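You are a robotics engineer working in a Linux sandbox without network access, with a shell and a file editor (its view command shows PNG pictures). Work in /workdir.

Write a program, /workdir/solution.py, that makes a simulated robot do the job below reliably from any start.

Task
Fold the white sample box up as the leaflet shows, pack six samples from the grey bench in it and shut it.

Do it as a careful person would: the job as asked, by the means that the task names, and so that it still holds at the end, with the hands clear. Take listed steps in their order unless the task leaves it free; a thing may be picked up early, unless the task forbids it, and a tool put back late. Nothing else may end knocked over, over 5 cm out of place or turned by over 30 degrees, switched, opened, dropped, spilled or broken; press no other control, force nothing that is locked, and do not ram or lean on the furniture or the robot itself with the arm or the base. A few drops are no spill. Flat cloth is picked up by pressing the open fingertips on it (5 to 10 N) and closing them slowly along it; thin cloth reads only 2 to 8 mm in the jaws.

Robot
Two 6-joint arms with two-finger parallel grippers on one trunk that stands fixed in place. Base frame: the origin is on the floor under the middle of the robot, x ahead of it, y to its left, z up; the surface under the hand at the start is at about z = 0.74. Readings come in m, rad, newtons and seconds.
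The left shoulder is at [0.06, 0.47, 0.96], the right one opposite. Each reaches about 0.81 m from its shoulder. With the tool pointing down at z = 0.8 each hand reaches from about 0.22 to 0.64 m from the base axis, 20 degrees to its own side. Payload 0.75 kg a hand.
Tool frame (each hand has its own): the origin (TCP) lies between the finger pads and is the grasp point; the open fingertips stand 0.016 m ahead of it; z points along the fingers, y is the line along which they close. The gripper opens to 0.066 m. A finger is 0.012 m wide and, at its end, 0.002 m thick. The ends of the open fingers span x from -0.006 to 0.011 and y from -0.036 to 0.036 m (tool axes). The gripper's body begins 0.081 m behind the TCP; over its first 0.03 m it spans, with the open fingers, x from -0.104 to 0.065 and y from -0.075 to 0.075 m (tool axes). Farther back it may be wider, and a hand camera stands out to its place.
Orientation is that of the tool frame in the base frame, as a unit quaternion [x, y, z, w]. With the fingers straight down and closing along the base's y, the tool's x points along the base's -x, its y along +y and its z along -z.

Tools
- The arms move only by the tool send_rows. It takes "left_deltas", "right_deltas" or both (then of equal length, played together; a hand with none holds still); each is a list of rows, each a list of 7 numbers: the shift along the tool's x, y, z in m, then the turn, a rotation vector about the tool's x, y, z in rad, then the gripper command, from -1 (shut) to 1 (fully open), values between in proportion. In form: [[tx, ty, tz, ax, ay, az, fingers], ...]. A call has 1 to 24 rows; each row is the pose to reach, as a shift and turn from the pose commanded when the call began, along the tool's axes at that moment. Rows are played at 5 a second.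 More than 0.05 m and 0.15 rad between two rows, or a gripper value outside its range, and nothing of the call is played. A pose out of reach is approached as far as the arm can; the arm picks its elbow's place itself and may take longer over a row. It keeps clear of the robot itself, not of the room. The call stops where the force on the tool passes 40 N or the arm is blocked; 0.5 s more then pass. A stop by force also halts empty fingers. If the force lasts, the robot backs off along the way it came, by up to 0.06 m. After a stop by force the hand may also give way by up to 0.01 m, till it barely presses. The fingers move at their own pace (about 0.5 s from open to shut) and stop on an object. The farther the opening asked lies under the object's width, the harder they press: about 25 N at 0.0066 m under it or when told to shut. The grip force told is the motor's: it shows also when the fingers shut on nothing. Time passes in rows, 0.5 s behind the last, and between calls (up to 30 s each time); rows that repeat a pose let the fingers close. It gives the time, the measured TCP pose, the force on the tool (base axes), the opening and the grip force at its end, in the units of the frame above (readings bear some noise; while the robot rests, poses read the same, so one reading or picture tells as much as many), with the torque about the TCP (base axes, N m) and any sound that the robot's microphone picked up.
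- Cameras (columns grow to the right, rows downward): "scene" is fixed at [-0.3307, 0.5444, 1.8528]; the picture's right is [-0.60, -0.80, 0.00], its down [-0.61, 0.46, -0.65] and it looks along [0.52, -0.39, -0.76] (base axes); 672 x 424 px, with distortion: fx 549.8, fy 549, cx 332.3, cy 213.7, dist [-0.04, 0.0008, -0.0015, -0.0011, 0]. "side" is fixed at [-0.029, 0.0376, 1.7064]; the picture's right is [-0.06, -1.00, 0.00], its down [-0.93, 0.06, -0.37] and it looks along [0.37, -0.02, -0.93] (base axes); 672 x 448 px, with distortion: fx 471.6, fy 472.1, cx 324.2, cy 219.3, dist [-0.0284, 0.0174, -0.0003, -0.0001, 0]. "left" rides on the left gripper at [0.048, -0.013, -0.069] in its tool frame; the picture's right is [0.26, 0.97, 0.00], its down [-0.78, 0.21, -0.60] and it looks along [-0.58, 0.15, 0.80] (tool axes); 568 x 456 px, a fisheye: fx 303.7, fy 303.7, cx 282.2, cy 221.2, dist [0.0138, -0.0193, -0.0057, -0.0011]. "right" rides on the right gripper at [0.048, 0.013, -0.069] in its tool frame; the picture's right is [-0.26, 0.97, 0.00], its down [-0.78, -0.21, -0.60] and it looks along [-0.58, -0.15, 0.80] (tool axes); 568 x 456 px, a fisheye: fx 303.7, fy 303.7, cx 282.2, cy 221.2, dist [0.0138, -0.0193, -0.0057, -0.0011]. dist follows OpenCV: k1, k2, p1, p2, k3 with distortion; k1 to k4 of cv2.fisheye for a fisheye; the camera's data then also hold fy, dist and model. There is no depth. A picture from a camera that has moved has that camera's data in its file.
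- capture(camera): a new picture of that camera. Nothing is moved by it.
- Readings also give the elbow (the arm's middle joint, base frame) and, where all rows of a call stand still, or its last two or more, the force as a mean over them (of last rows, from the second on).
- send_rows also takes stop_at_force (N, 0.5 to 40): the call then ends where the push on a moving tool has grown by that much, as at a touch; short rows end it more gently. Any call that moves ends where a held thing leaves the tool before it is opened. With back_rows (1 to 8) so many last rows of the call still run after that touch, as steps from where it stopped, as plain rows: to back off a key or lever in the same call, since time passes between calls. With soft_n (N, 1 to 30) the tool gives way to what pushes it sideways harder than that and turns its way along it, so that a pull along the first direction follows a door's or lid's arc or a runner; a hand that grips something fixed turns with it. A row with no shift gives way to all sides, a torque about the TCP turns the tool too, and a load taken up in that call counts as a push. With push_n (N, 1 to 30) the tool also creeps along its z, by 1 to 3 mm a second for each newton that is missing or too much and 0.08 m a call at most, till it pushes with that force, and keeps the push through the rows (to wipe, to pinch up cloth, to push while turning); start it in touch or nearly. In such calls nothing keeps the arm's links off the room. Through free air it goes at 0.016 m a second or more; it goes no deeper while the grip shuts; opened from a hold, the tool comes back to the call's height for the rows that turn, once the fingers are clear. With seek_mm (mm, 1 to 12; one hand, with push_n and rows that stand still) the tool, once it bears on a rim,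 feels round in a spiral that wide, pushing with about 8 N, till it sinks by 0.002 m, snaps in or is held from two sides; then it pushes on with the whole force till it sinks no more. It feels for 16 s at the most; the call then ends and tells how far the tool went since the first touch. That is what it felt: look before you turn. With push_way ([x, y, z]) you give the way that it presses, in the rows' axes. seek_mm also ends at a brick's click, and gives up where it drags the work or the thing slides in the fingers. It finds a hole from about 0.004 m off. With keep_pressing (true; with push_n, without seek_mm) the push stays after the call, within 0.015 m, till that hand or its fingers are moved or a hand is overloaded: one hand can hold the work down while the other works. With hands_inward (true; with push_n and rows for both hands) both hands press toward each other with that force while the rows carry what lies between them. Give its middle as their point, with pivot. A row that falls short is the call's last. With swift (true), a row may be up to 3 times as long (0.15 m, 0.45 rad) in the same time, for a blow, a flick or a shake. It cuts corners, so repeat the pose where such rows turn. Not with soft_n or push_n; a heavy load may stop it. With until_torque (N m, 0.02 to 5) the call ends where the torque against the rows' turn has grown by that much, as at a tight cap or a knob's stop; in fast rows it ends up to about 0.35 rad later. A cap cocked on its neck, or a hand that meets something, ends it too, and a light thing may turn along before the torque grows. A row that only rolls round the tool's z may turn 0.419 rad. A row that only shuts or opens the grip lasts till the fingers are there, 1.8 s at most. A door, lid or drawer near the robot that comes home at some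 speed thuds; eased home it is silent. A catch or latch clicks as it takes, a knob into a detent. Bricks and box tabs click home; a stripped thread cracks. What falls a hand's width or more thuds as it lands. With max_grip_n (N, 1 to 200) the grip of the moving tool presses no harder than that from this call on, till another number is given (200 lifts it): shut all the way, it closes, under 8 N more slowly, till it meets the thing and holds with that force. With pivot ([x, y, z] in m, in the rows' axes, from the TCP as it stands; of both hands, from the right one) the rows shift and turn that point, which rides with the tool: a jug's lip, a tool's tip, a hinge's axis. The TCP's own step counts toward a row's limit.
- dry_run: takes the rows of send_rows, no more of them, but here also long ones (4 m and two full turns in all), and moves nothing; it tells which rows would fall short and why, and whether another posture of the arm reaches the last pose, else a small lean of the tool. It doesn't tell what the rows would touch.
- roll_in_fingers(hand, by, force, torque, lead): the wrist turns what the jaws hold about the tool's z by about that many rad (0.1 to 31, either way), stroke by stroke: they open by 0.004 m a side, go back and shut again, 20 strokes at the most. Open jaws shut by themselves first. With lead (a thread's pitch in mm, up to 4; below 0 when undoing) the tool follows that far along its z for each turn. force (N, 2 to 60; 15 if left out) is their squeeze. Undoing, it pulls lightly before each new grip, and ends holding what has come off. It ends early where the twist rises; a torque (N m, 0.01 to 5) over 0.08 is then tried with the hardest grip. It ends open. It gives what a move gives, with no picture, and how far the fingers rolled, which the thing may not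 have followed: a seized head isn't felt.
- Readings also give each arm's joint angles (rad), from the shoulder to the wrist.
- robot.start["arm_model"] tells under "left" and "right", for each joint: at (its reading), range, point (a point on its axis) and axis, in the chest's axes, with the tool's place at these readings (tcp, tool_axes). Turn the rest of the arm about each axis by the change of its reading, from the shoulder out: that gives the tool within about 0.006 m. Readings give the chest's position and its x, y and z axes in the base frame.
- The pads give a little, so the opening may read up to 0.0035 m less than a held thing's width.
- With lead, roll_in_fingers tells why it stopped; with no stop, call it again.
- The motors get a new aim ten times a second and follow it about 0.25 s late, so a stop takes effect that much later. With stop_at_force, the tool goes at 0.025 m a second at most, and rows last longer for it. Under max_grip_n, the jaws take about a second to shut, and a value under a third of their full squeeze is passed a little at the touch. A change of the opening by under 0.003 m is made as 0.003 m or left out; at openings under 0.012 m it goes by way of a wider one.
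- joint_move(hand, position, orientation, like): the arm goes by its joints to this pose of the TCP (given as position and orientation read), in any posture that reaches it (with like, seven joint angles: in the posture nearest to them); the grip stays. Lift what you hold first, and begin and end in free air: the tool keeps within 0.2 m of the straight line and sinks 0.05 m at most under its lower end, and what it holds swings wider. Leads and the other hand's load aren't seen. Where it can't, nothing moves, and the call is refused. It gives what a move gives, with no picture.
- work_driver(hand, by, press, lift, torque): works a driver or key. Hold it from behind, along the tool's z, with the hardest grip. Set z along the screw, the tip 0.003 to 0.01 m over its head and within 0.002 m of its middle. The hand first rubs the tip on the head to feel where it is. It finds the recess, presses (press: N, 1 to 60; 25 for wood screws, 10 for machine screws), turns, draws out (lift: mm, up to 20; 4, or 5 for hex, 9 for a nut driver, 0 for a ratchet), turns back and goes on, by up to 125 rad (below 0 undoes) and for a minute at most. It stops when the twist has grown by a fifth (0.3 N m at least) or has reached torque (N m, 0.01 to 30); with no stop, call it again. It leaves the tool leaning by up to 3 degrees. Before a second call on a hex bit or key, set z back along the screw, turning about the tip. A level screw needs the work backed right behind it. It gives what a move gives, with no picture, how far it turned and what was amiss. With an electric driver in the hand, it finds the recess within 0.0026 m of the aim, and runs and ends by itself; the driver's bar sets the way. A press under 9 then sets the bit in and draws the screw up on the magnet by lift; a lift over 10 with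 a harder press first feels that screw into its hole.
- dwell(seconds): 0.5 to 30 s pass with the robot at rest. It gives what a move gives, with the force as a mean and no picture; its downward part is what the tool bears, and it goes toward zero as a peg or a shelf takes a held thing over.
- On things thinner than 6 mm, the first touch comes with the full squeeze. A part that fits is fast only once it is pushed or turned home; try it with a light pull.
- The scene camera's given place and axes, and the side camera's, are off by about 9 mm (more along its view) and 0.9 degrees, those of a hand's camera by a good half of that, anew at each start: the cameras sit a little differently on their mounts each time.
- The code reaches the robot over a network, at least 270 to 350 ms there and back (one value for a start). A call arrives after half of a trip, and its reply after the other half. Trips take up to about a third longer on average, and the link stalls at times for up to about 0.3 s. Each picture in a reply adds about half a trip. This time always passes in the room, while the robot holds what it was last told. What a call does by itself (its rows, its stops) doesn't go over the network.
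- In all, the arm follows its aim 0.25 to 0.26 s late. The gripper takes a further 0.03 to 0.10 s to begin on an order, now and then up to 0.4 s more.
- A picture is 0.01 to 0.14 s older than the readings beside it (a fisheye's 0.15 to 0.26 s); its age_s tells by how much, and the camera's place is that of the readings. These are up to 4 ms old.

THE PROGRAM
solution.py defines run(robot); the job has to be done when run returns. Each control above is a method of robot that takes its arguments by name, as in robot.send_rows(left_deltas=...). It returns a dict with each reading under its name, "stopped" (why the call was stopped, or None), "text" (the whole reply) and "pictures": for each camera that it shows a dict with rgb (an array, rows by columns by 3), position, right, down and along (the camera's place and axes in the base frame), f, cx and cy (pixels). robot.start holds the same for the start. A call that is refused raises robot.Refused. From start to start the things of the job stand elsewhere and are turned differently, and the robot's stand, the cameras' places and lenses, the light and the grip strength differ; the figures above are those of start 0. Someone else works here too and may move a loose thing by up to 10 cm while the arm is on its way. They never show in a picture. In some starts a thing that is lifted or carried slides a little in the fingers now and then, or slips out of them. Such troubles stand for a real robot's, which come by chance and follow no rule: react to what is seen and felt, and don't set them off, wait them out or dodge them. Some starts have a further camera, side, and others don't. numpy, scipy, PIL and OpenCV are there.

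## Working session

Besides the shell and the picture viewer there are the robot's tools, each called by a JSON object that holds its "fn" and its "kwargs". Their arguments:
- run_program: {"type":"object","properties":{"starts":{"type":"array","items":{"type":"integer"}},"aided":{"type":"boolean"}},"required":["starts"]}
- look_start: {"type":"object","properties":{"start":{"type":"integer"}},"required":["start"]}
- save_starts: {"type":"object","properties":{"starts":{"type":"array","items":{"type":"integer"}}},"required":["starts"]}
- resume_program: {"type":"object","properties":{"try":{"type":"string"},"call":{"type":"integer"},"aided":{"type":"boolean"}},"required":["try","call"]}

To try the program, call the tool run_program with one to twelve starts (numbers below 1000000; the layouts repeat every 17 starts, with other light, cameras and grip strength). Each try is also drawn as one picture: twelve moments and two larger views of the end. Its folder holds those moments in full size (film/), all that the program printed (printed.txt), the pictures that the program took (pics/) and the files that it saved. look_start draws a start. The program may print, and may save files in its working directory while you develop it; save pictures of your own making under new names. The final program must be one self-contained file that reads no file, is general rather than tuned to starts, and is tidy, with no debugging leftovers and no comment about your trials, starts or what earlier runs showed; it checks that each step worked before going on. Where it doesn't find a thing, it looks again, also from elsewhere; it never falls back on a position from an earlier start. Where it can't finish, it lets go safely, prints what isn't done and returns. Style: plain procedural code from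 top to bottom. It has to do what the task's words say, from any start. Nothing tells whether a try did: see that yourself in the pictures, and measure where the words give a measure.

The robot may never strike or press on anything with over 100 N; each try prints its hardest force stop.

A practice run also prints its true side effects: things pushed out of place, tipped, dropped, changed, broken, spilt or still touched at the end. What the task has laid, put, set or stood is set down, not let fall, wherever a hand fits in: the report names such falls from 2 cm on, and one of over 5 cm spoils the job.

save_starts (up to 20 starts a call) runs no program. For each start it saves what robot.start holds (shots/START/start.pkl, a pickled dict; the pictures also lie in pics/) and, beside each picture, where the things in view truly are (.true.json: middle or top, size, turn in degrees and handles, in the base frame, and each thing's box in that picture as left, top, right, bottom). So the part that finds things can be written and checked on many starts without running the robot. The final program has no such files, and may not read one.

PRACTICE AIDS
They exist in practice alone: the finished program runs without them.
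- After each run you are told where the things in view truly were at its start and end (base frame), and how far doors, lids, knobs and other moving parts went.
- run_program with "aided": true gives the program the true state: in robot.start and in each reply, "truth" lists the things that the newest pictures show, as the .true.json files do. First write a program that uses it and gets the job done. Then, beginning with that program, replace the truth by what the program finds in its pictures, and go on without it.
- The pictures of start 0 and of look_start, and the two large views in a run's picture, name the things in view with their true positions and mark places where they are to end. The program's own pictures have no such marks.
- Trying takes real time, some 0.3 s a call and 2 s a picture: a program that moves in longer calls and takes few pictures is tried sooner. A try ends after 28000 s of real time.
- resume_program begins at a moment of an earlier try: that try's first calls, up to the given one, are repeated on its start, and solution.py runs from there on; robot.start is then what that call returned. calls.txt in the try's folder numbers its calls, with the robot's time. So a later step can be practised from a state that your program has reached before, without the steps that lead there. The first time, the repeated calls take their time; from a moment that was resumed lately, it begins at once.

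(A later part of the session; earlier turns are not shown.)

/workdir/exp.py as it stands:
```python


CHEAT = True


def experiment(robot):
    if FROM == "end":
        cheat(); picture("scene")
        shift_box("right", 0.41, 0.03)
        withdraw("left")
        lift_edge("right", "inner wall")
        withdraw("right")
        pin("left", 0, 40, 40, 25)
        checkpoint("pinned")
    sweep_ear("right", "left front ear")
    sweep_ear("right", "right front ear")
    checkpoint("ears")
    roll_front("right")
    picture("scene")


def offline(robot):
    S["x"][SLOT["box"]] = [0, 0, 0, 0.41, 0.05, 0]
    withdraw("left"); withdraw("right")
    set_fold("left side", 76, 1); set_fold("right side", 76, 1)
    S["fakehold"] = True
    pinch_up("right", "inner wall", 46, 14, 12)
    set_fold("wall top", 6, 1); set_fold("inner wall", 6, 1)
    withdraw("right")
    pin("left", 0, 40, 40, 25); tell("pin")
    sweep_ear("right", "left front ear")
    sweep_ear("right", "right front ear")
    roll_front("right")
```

View /workdir/tmp/a.png

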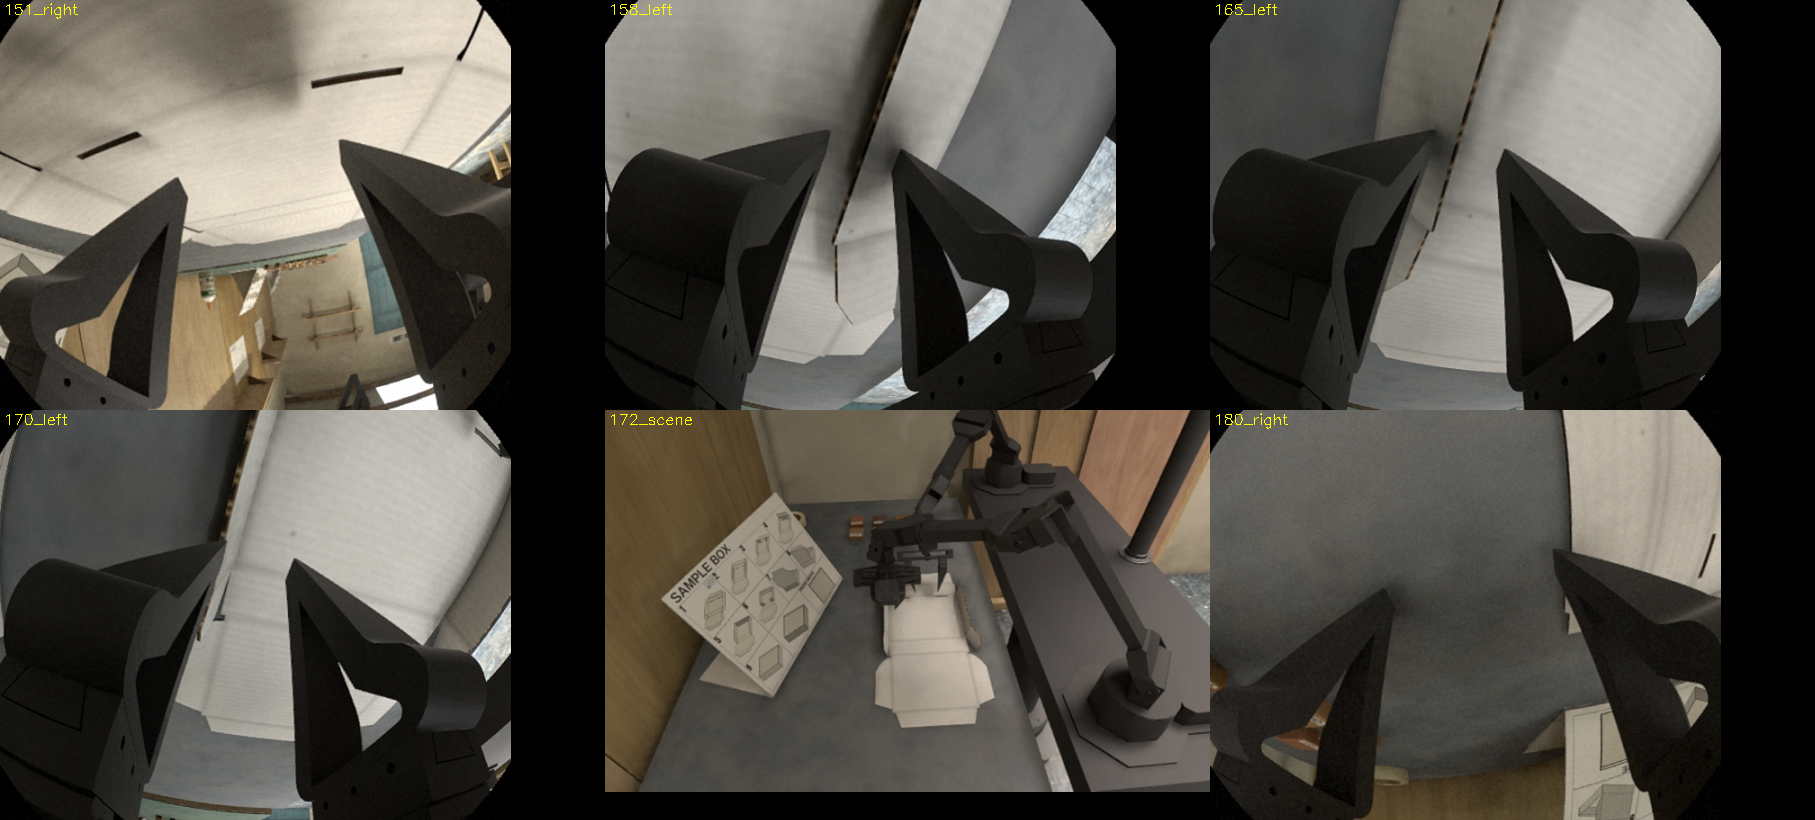

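```bash
cd /workdir; wc -l src/*.py exp.py
```

```text
  212 src/a_geom.py
  224 src/b_see.py
   73 src/bb_find.py
  176 src/c_move.py
  380 src/d_job.py
  138 src/x_dev.py
   33 exp.py
 1236 total
```

```bash
cd /workdir; cat src/a_geom.py src/b_see.py
```

```text
"""Fold the sample box as its leaflet shows, pack the six samples in it and shut it."""
import cv2
import numpy as np
from scipy import ndimage
from scipy.spatial.transform import Rotation

HANDS = ("left", "right")
BENCH = 0.74
CARD = 0.003
MM = 0.001
X, Y, Z = np.eye(3)
S = {}


class Stuck(Exception):
    """A step that could not be finished."""


# ---------------------------------------------------------------- frames

def turn(axis, degrees):
    return Rotation.from_rotvec(np.radians(degrees) * np.asarray(axis, float)).as_matrix()


def frame(R=np.eye(3), p=(0, 0, 0)):
    T = np.eye(4)
    T[:3, :3], T[:3, 3] = R, p
    return T


def inv(T):
    return frame(T[:3, :3].T, -T[:3, :3].T @ T[:3, 3])


def put(T, points):
    return np.asarray(points, float) @ T[:3, :3].T + T[:3, 3]


def unit(v):
    return np.asarray(v, float) / (np.linalg.norm(v, axis=-1, keepdims=True) + 1e-12)


def spin(v):
    return cv2.Rodrigues(np.array(v, float))[0]


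def rotvec(R):
    return Rotation.from_matrix(R).as_rotvec()


def small(e):
    """The frame of a rotation vector and a shift."""
    return frame(spin(e[:3]), e[3:])


def about(point, axis, degrees):
    R = turn(axis, degrees)
    return frame(R, point - R @ point)


def shifted(T, by):
    return frame(T[:3, :3], T[:3, 3] + by)


def blend(A, B, t):
    return frame(A[:3, :3] @ spin(t * rotvec(A[:3, :3].T @ B[:3, :3])), A[:3, 3] * (1 - t) + B[:3, 3] * t)


def twists(T):
    """The six motions of a frame about and along its own axes, as columns (turn, speed at the origin)."""
    axes = T[:3, :3].T
    return np.r_[np.c_[axes, np.cross(T[:3, 3], axes)], np.c_[0 * axes, axes]].T


# ---------------------------------------------------------------- arms

SIGN = {"left": np.array([-1, 1, 1, -1, 1, -1.0]), "right": np.ones(6)}
SHOULDER = {"left": np.array([0.06, 0.47, 0.96]), "right": np.array([0.06, -0.47, 0.96])}
LOW = np.array([-3.05, -1.81, 0.2, -3.05, -1.83, -3.05])
HIGH = np.array([3.05, 1.22, 3.1, 3.05, 2.19, 3.05])
FLANGE = frame([[0, 0, 1], [0, 1, 0], [-1, 0, 0]], [0.1998, 0, 0])
AXES = (Z, Y, Y, X, Y, X)
LINKS = (np.eye(4), frame(turn(Y, -90), [0.06, 0, 0.3]), frame(p=[0.3, 0, 0]), np.eye(4), np.eye(4), FLANGE)
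GIVE = np.array([0.012, 0.0038, 0.0044, 0.03, 0.02, 0.05])
TIP = np.array([0.0035, 0, 0.016])
JAW = 0.066


def chain(hand, q, errors=np.zeros(42)):
    """The frames before each joint and that of the tool; each carries six small errors."""
    T, frames = frame(p=SHOULDER[hand]), []
    for j, angle in enumerate(q * SIGN[hand]):
        T = T @ small(errors[6 * j:6 * j + 6])
        frames.append(T)
        T = T @ frame(spin(AXES[j] * angle)) @ LINKS[j]
    return frames + [T @ small(errors[36:42])]


def joints_for(hand, T, like=None):
    """Joint angles for a tool pose (the nearest stretch if out of reach); the wrist is turned as in `like`."""
    R = T[:3, :3] @ FLANGE[:3, :3].T
    w = T[:3, 3] - R[:, 0] * FLANGE[0, 3] - SHOULDER[hand]
    upper, crook = np.hypot(0.06, 0.3), np.arctan2(0.06, 0.3)
    d = np.clip(np.linalg.norm(w), 0.02, upper + 0.29999)
    waist = np.arctan2(w[1], w[0])
    lift = np.arctan2(np.hypot(w[0], w[1]), w[2]) - np.arccos((upper ** 2 + d * d - 0.09) / (2 * upper * d)) - crook
    elbow = np.pi - np.arccos((upper ** 2 + 0.09 - d * d) / (0.6 * upper)) + crook
    M = (spin(Z * waist) @ spin(Y * (lift + elbow - np.pi / 2))).T @ R
    roll, pitch, twist = np.arctan2(M[1, 0], -M[2, 0]), np.arccos(np.clip(M[0, 0], -1, 1)), np.arctan2(M[0, 1], M[0, 2])
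    q = np.array([waist, lift, elbow, roll, pitch, twist]) * SIGN[hand]
    flipped = q - np.pi * np.sign(q) * [0, 0, 0, 1, 0, 1] - 2 * q * [0, 0, 0, 0, 1, 0]
    return q if like is None or abs(q - like).sum() <= abs(flipped - like).sum() else flipped


def slack(q):
    """How far the joints are from their nearest limit, in rad."""
    return min((q - LOW).min(), (HIGH - q).min())


# ---------------------------------------------------------------- the box (mm, as it lies flat)

def mirrored(points):
    return [(-x, y) for x, y in points[::-1]]


def symmetric(points):
    return points + mirrored(points)


SIDE = [(96.5, -78.5), (141.4, -78.5), (141.4, 78.5), (96.5, 78.5)]
FRONT_EAR = [(99.5, -135.6), (130.1, -135.6), (139.5, -117.1), (139.5, -78.5), (99.5, -78.5)]
BACK_EAR = [(99.5, 78.5), (139.4, 78.5), (139.4, 111), (129.3, 130.8), (99.5, 130.8)]
WING = [(92.5, 133.9), (100.3, 136.7), (109.4, 143.6), (118.4, 155.4), (128.7, 174.6), (128.7, 258.4), (92.5, 272.5)]
# name: parent, a point of the crease, its axis, the outline
PANELS = {
    "base": (None, (0, 0), Z, symmetric([(96.5, -81.5), (96.5, 81.5)])),
    "left side": ("base", (-96.5, 0), Y, mirrored(SIDE)),
    "right side": ("base", (96.5, 0), -Y, SIDE),
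    "left front ear": ("left side", (0, -78.5), -X, mirrored(FRONT_EAR)),
    "right front ear": ("right side", (0, -78.5), -X, FRONT_EAR),
    "left back ear": ("left side", (0, 78.5), X, mirrored(BACK_EAR)),
    "right back ear": ("right side", (0, 78.5), X, BACK_EAR),
    "front wall": ("base", (0, -81.5), -X, symmetric([(97.5, -126.5), (97.5, -81.5)])),
    "wall top": ("front wall", (0, -126.5), -X, symmetric([(94, -133.5), (94, -126.5)])),
    "inner wall": ("wall top", (0, -133.5), -X, symmetric([(90.8, -175.5), (93.6, -133.5)])),
    "back wall": ("base", (0, 81.5), X, symmetric([(96.5, 81.5), (96.5, 126.5)])),
    "lid": ("back wall", (0, 126.5), X, symmetric([(92.5, 126.5), (92.5, 279.5)])),
    "left lid wing": ("lid", (-92.5, 0), Y, mirrored(WING)),
    "right lid wing": ("lid", (92.5, 0), -Y, WING),
    "lid flap": ("lid", (0, 279.5), X, symmetric([(87, 279.5), (75.4, 315.6)])),
}
NAMES = list(PANELS)
FOLDS = NAMES[1:]


def crease(name):
    """A point of the crease and its axis, in the flat blank."""
    _, (x, y), axis, _ = PANELS[name]
    return np.array([x * MM, y * MM, CARD / 2]), axis


def panel_frames(base, angles):
    """Where each panel has carried the flat blank's frame; angles in degrees by name."""
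    frames = {"base": base}
    for name in FOLDS:
        frames[name] = frames[PANELS[name][0]] @ about(*crease(name), angles[name])
    return frames


def hangs_on(name, fold):
    return name is not None and (name == fold or hangs_on(PANELS[name][0], fold))


def rim_points():
    """Points along every panel's outline: panel, place, outward normal, and whether they lie on a crease."""
    rows = []
    for index, name in enumerate(NAMES):
        corners = np.array(PANELS[name][3]) * MM
        creases = [crease(n) for n in FOLDS if name in (n, PANELS[n][0])]
        for a, b in zip(corners, np.roll(corners, -1, 0)):
            length = np.linalg.norm(b - a)
            way = (b - a) / length
            for s in np.linspace(0.0025, length - 0.0025, int(length / 0.005)) if length > 0.008 else []:
                p = np.r_[a + way * s, CARD / 2]
                joined = any(np.linalg.norm(np.cross(p - c, axis)) < 1e-4 for c, axis in creases)
                if name == "inner wall" and p[1] < -0.175:
                    if min(abs(abs(p[0]) - 0.0345), abs(abs(p[0]) - 0.0705)) < 0.003:
                        continue
                    p[1] -= CARD * (0.0345 < abs(p[0]) < 0.0705)
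                rows.append([index, *p, way[1], -way[0], 0, joined])
    rows = np.array(rows)
    return rows[:, 0].astype(int), rows[:, 1:4], rows[:, 4:7], rows[:, 7] > 0


RIM_PANEL, RIM_PLACE, RIM_NORMAL, RIM_CREASE = rim_points()
CARRIES = np.array([[hangs_on(name, fold) for fold in FOLDS] for name in NAMES])


def first_hit(frames, eye, ways, skip=None):
    """For rays from the eye: the distance to the first panel met (inf if none) and its index."""
    best, which = np.full(len(ways), np.inf), np.full(len(ways), -1)
    for index, name in enumerate(NAMES):
        T = frames[name]
        o, d = put(inv(T), eye), ways @ T[:3, :3]
        t = (CARD / 2 - o[2]) / (d[:, 2] + 1e-12)
        at = o[:2] + t[:, None] * d[:, :2]
        corners = np.array(PANELS[name][3]) * MM
        edges = np.roll(corners, -1, 0) - corners
        inside = ((at[:, None, 1] - corners[:, 1]) * edges[:, 0] >= (at[:, None, 0] - corners[:, 0]) * edges[:, 1]).all(1)
        nearer = inside & (t > 0) & (t < best) & (skip != index)
        best[nearer], which[nearer] = t[nearer], index
    return best, which


# ---------------------------------------------------------------- cameras

def given_pose(pic):
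    axes = np.array([pic["right"], pic["down"], pic["along"]]).T
    return frame(Rotation.from_matrix(axes).as_matrix(), pic["position"])


def project(pic, eye, points):
    """Pixels of base-frame points; NaN outside the lens's field."""
    c, k = put(inv(eye), points), pic["dist"]
    r = np.hypot(c[..., 0], c[..., 1]) + 1e-12
    angle = np.arctan2(r, c[..., 2])
    if pic["model"] == "fisheye":
        scale = np.where(angle < 1.03, angle * np.polyval([k[3], k[2], k[1], k[0], 1], angle ** 2) / r, np.nan)
        x, y = c[..., 0] * scale, c[..., 1] * scale
    else:
        depth = np.where(angle < 0.95, c[..., 2], np.nan)
        a, b = c[..., 0] / depth, c[..., 1] / depth
        r2 = a * a + b * b
        scale = np.polyval([k[4], k[1], k[0], 1], r2)
        x = a * scale + 2 * k[2] * a * b + k[3] * (r2 + 2 * a * a)
        y = b * scale + k[2] * (r2 + 2 * b * b) + 2 * k[3] * a * b
    return np.stack([pic["f"] * x + pic["cx"], pic["fy"] * y + pic["cy"]], -1)


def pixel_slopes(pic, eye, points):
    """Pixels of points, and their change per metre along each base axis."""
    pixels = project(pic, eye, points)
    return pixels, np.stack([project(pic, eye, points + 1e-5 * a) - pixels for a in np.eye(3)], -1) / 1e-5


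def sample(image, pixels):
    return ndimage.map_coordinates(image, np.nan_to_num(pixels[..., ::-1], nan=-9).T, order=1, cval=np.nan).T


# ---------------------------------------------------------------- one estimate of arms, cameras and box

SLOT = {"left": slice(0, 48), "right": slice(48, 96), "scene": slice(96, 102), "side": slice(102, 108),
        "jitter": slice(108, 114), "box": slice(114, 120), "folds": slice(120, 134)}
FINGER_EDGES = np.array([[[8.7, 0.1, 16], [13.6, 10.5, -8.2]], [[-1.7, 0, 16], [6.6, 0.1, 16]],
                         [[-19.9, 5.3, -37.2], [-1.7, 0, 16]]]) * MM


def begin_estimate():
    arm = np.tile(np.r_[np.full(3, 0.006), np.full(3, 0.0012)], (8, 1))
    arm[:6, :3] += 0.04 * np.array(AXES)
    arm[0] += [0.008, 0.008, 0, 0.003, 0.003, 0.003]
    arm[7] = [0.008] * 3 + [0.0035] * 3
    fixed = [0.015] * 3 + [0.01] * 3
    spread = np.r_[arm.ravel(), arm.ravel(), fixed, fixed, np.zeros(6), 1e-4, 1e-4, 0.05, 0.02, 0.02, 1e-4, np.full(14, 0.002)]
    S["x"], S["P"] = np.zeros(len(spread)), np.diag(spread ** 2)


def loosen(index, spread):
    """Let some entries of the estimate have changed by about this much."""
    index = np.atleast_1d(np.arange(len(S["x"]))[index])
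    S["P"][index, index] += np.square(spread)


def fold_slot(name):
    return SLOT["folds"].start + FOLDS.index(name)


def box_pose(x=None):
    e = (S["x"] if x is None else x)[SLOT["box"]]
    return frame(spin(Z * e[2]) @ spin([e[0], e[1], 0]), e[3:] + BENCH * Z)


def fold_angles(x=None):
    return dict(zip(FOLDS, np.degrees((S["x"] if x is None else x)[SLOT["folds"]])))


def true_tool(hand, q):
    return chain(hand, q, S["x"][SLOT[hand]])[-1]


def eye_of(pic, x):
    """The camera's true pose, and how each entry of the estimate moves it."""
    name, motion = pic["camera"], np.zeros((6, len(x)))
    e = x[SLOT[name]]
    if name in HANDS:
        frames = chain(name, pic["joints"], e)
        frames.append(frames[-1] @ S["mount"][name] @ small(e[42:]))
    else:
        frames = [given_pose(pic) @ small(e)]
    motion[:, SLOT[name]] = np.hstack([twists(T) for T in frames])
    motion[:, SLOT["jitter"]] = twists(frames[-1])
    return frames[-1] @ small(x[SLOT["jitter"]]), motion


def prepare(name, pic):
    pic = dict(pic, camera=name, grey=cv2.GaussianBlur(pic["rgb"].min(2).astype(np.float32), (0, 0), 0.7))
    pic["white"] = np.percentile(pic["grey"], 98)
    if name in HANDS:
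        pic["joints"] = joints_for(name, given_pose(pic) @ inv(S["mount"][name]), S["q"][name])
        pic["width"] = S["reply"][name + "_width"]
    return pic


def find_steps(pic, pixels, normals, reach, fits):
    """Along each normal, the offset of the strongest fall in brightness that `fits` (inner, outer level)."""
    offsets = np.arange(-np.max(reach) - 3, np.max(reach) + 3.01, 0.5)
    grey = sample(pic["grey"], pixels[:, None] + offsets[None, :, None] * normals[:, None]) / pic["white"]
    offsets = offsets[6:-6]
    fall = np.nan_to_num(grey[:, 4:-8] - grey[:, 8:-4])
    peaks = np.where(fits(grey[:, :-12], grey[:, 12:]) & (fall >= np.roll(fall, 1, 1)) & (fall > np.roll(fall, -1, 1)), fall, 0)
    peaks[:, [0, -1]] = 0
    peaks *= np.clip(1.0 - 0.6 * (offsets / np.reshape(reach, (-1, 1))) ** 2, 0, 1) * (abs(offsets) <= np.reshape(reach, (-1, 1)))
    k, i = peaks.argmax(1).clip(1, len(offsets) - 2), np.arange(len(pixels))
    a, b, c = fall[i, k - 1], fall[i, k], fall[i, k + 1]
    return offsets[k] + np.clip(0.25 * (a - c) / (a - 2 * b + c - 1e-9), -0.5, 0.5), peaks[i, k] > 0.04


def box_edges(pic, x):
    """The box's outline against the bench as the estimate x has it: pixels, normals, and their slopes by x."""
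    eye, eye_motion = eye_of(pic, x)
    frames = panel_frames(box_pose(x), fold_angles(x))
    T = np.array([frames[name] for name in NAMES])[RIM_PANEL]
    points = np.einsum("nij,nj->ni", T[:, :3, :3], RIM_PLACE) + T[:, :3, 3]
    outward, face = np.einsum("nij,nj->ni", T[:, :3, :3], RIM_NORMAL), T[:, :3, 2]
    sight = points - eye[:3, 3]
    across = unit(np.cross(sight, np.cross(outward, face)))
    across *= np.sign((across * outward).sum(1))[:, None]
    points = points + face * CARD / 2 * np.sign((across * face).sum(1))[:, None]
    distance = np.linalg.norm(sight, axis=1)
    beside = unit(points + across * np.maximum(3.5 * distance / pic["f"], 0.002)[:, None] - eye[:3, 3])
    keep = np.isinf(first_hit(frames, eye[:3, 3], beside)[0]) & np.isinf(first_hit(frames, eye[:3, 3], unit(points + across * 0.0008 - eye[:3, 3]))[0])
    pixels, slopes = pixel_slopes(pic, eye, points)
    height, width = pic["grey"].shape
    keep &= (pixels > 4).all(1) & (pixels < [width - 5, height - 5]).all(1)
    points, pixels, slopes, panel = points[keep], pixels[keep], slopes[keep], RIM_PANEL[keep]
    along = np.einsum("nij,nj->ni", slopes, np.cross(outward, face)[keep])
    normals = unit(along[:, ::-1] * [1, -1])
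    normals *= np.sign(np.einsum("ni,nij,nj->n", normals, slopes, across[keep]))[:, None]
    pull = np.einsum("ni,nij->nj", normals, slopes)
    wrench = np.c_[np.cross(points, pull), pull]
    J = -wrench @ eye_motion
    J[:, SLOT["box"]] = wrench @ np.c_[twists(frames["base"])[:, :3], twists(np.eye(4))[:, 3:]]
    for j, name in enumerate(FOLDS):
        point, axis = crease(name)
        axis = frames[name][:3, :3] @ axis
        J[:, fold_slot(name)] = wrench @ np.r_[axis, np.cross(put(frames[name], point), axis)] * CARRIES[panel, j]
    return pixels, normals, J, panel


def card_step(inner, outer):
    return (inner > 0.45) & (outer < 0.8 * inner) & (outer > 0.13)


def finger_edges(pic, x):
    """The outline of a hand's own fingertips in its camera."""
    name = pic["camera"]
    eye = S["mount"][name] @ small(x[SLOT[name]][42:])
    points, ways = [], []
    for side in (-1, 1):
        for (a, b), count in zip(FINGER_EDGES if pic["width"] > 0.01 else FINGER_EDGES[:1], (12, 5, 12)):
            for t in np.linspace(0.15, 0.9, count):
                points.append((a + (b - a) * t + Y * pic["width"] / 2) * [1, side, 1])
                ways.append((b - a) * [1, side, 1] * side)
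    points = np.array(points)
    pixels, slopes = pixel_slopes(pic, eye, points)
    normals = unit(np.einsum("nij,nj->ni", slopes, ways)[:, ::-1] * [-1, 1])
    pull = np.einsum("ni,nij->nj", normals, slopes)
    J = np.zeros((len(points), len(x)))
    J[:, SLOT[name].stop - 6:SLOT[name].stop] = -np.c_[np.cross(points, pull), pull] @ twists(eye)
    return pixels, normals, J, np.zeros(len(points), int)


def finger_step(inner, outer):
    return (outer < 0.4) & (inner > 1.6 * outer)


def fit(pic, edges, fits, reaches, guess=None, noise=0.8):
    """Match model edges with the picture, from coarse to fine. Gives the new estimate and what matched."""
    prior, P = S["x"].copy(), S["P"].copy()
    jitter = SLOT["jitter"]
    prior[jitter], P[jitter], P[:, jitter] = 0, 0, 0
    P[jitter, jitter] = np.diag(np.square([0.0015] * 3 + [0.0004] * 3))
    x = prior.copy() if guess is None else guess.copy()
    for reach in reaches:
        pixels, normals, J, panel = edges(pic, x)
        if len(pixels) < 8:
            return dict(x=prior, P=P, panel=panel, good=np.zeros(len(panel), bool), pixels=pixels)
        miss, found = find_steps(pic, pixels, normals, reach, fits)
        new = x
        for _ in range(4):
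            weight = found / (1 + ((miss - J @ (new - x)) / (reach / (2 if new is x else 5))) ** 2) / max(noise, reach / 5) ** 2
            gain = np.linalg.solve(np.eye(len(x)) + P @ (J.T * weight) @ J, P)
            new = prior + gain @ (J.T @ (weight * (miss + J @ (x - prior))))
        good = found & (abs(miss - J @ (new - x)) < 1.2)
        x = new
    return dict(x=x, P=(gain + gain.T) / 2, panel=panel, good=good, pixels=pixels)


def accept(result):
    S["x"], S["P"] = result["x"], result["P"]


def felt(hand, point, height):
    """Learn from a touch that this point of the tool is that high over the bench."""
    frames = chain(hand, S["q"][hand], S["x"][SLOT[hand]])
    at, J = put(frames[-1], point), np.zeros(len(S["x"]))
    J[SLOT[hand].start:SLOT[hand].stop - 6] = np.r_[np.cross(at, Z), Z] @ np.hstack([twists(T) for T in frames])
    gain = S["P"] @ J / (J @ S["P"] @ J + 0.0001 ** 2)
    S["x"], S["P"] = S["x"] + gain * (BENCH + height - at[2]), S["P"] - np.outer(gain, J @ S["P"])


def best_guess(pic, tries=1500):
    """Among estimates drawn from the uncertainty, the one whose outline best parts white from dark."""
    pixels, normals, J, _ = box_edges(pic, S["x"])
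    if len(pixels) < 8:
        return S["x"]
    white = cv2.GaussianBlur(np.clip((pic["grey"] / pic["white"] - 0.45) / 0.25, 0, 1), (0, 0), 2)
    values, vectors = np.linalg.eigh(S["P"])
    draws = vectors * np.sqrt(values.clip(0)) @ np.random.default_rng(0).normal(size=(len(values), tries))
    best = np.zeros(len(values))
    for scale in (1, 0.5, 0.25, 0.1):
        steps = best[:, None] + draws * scale * np.linspace(0, 1.2, tries)
        at = pixels[::2, None] + normals[::2, None] * (J[::2] @ steps)[..., None]
        edge = normals[::2, None] * 4
        best = steps[:, np.nansum(sample(white, at - edge) - sample(white, at + edge), 0).argmax()]
    return S["x"] + best
```

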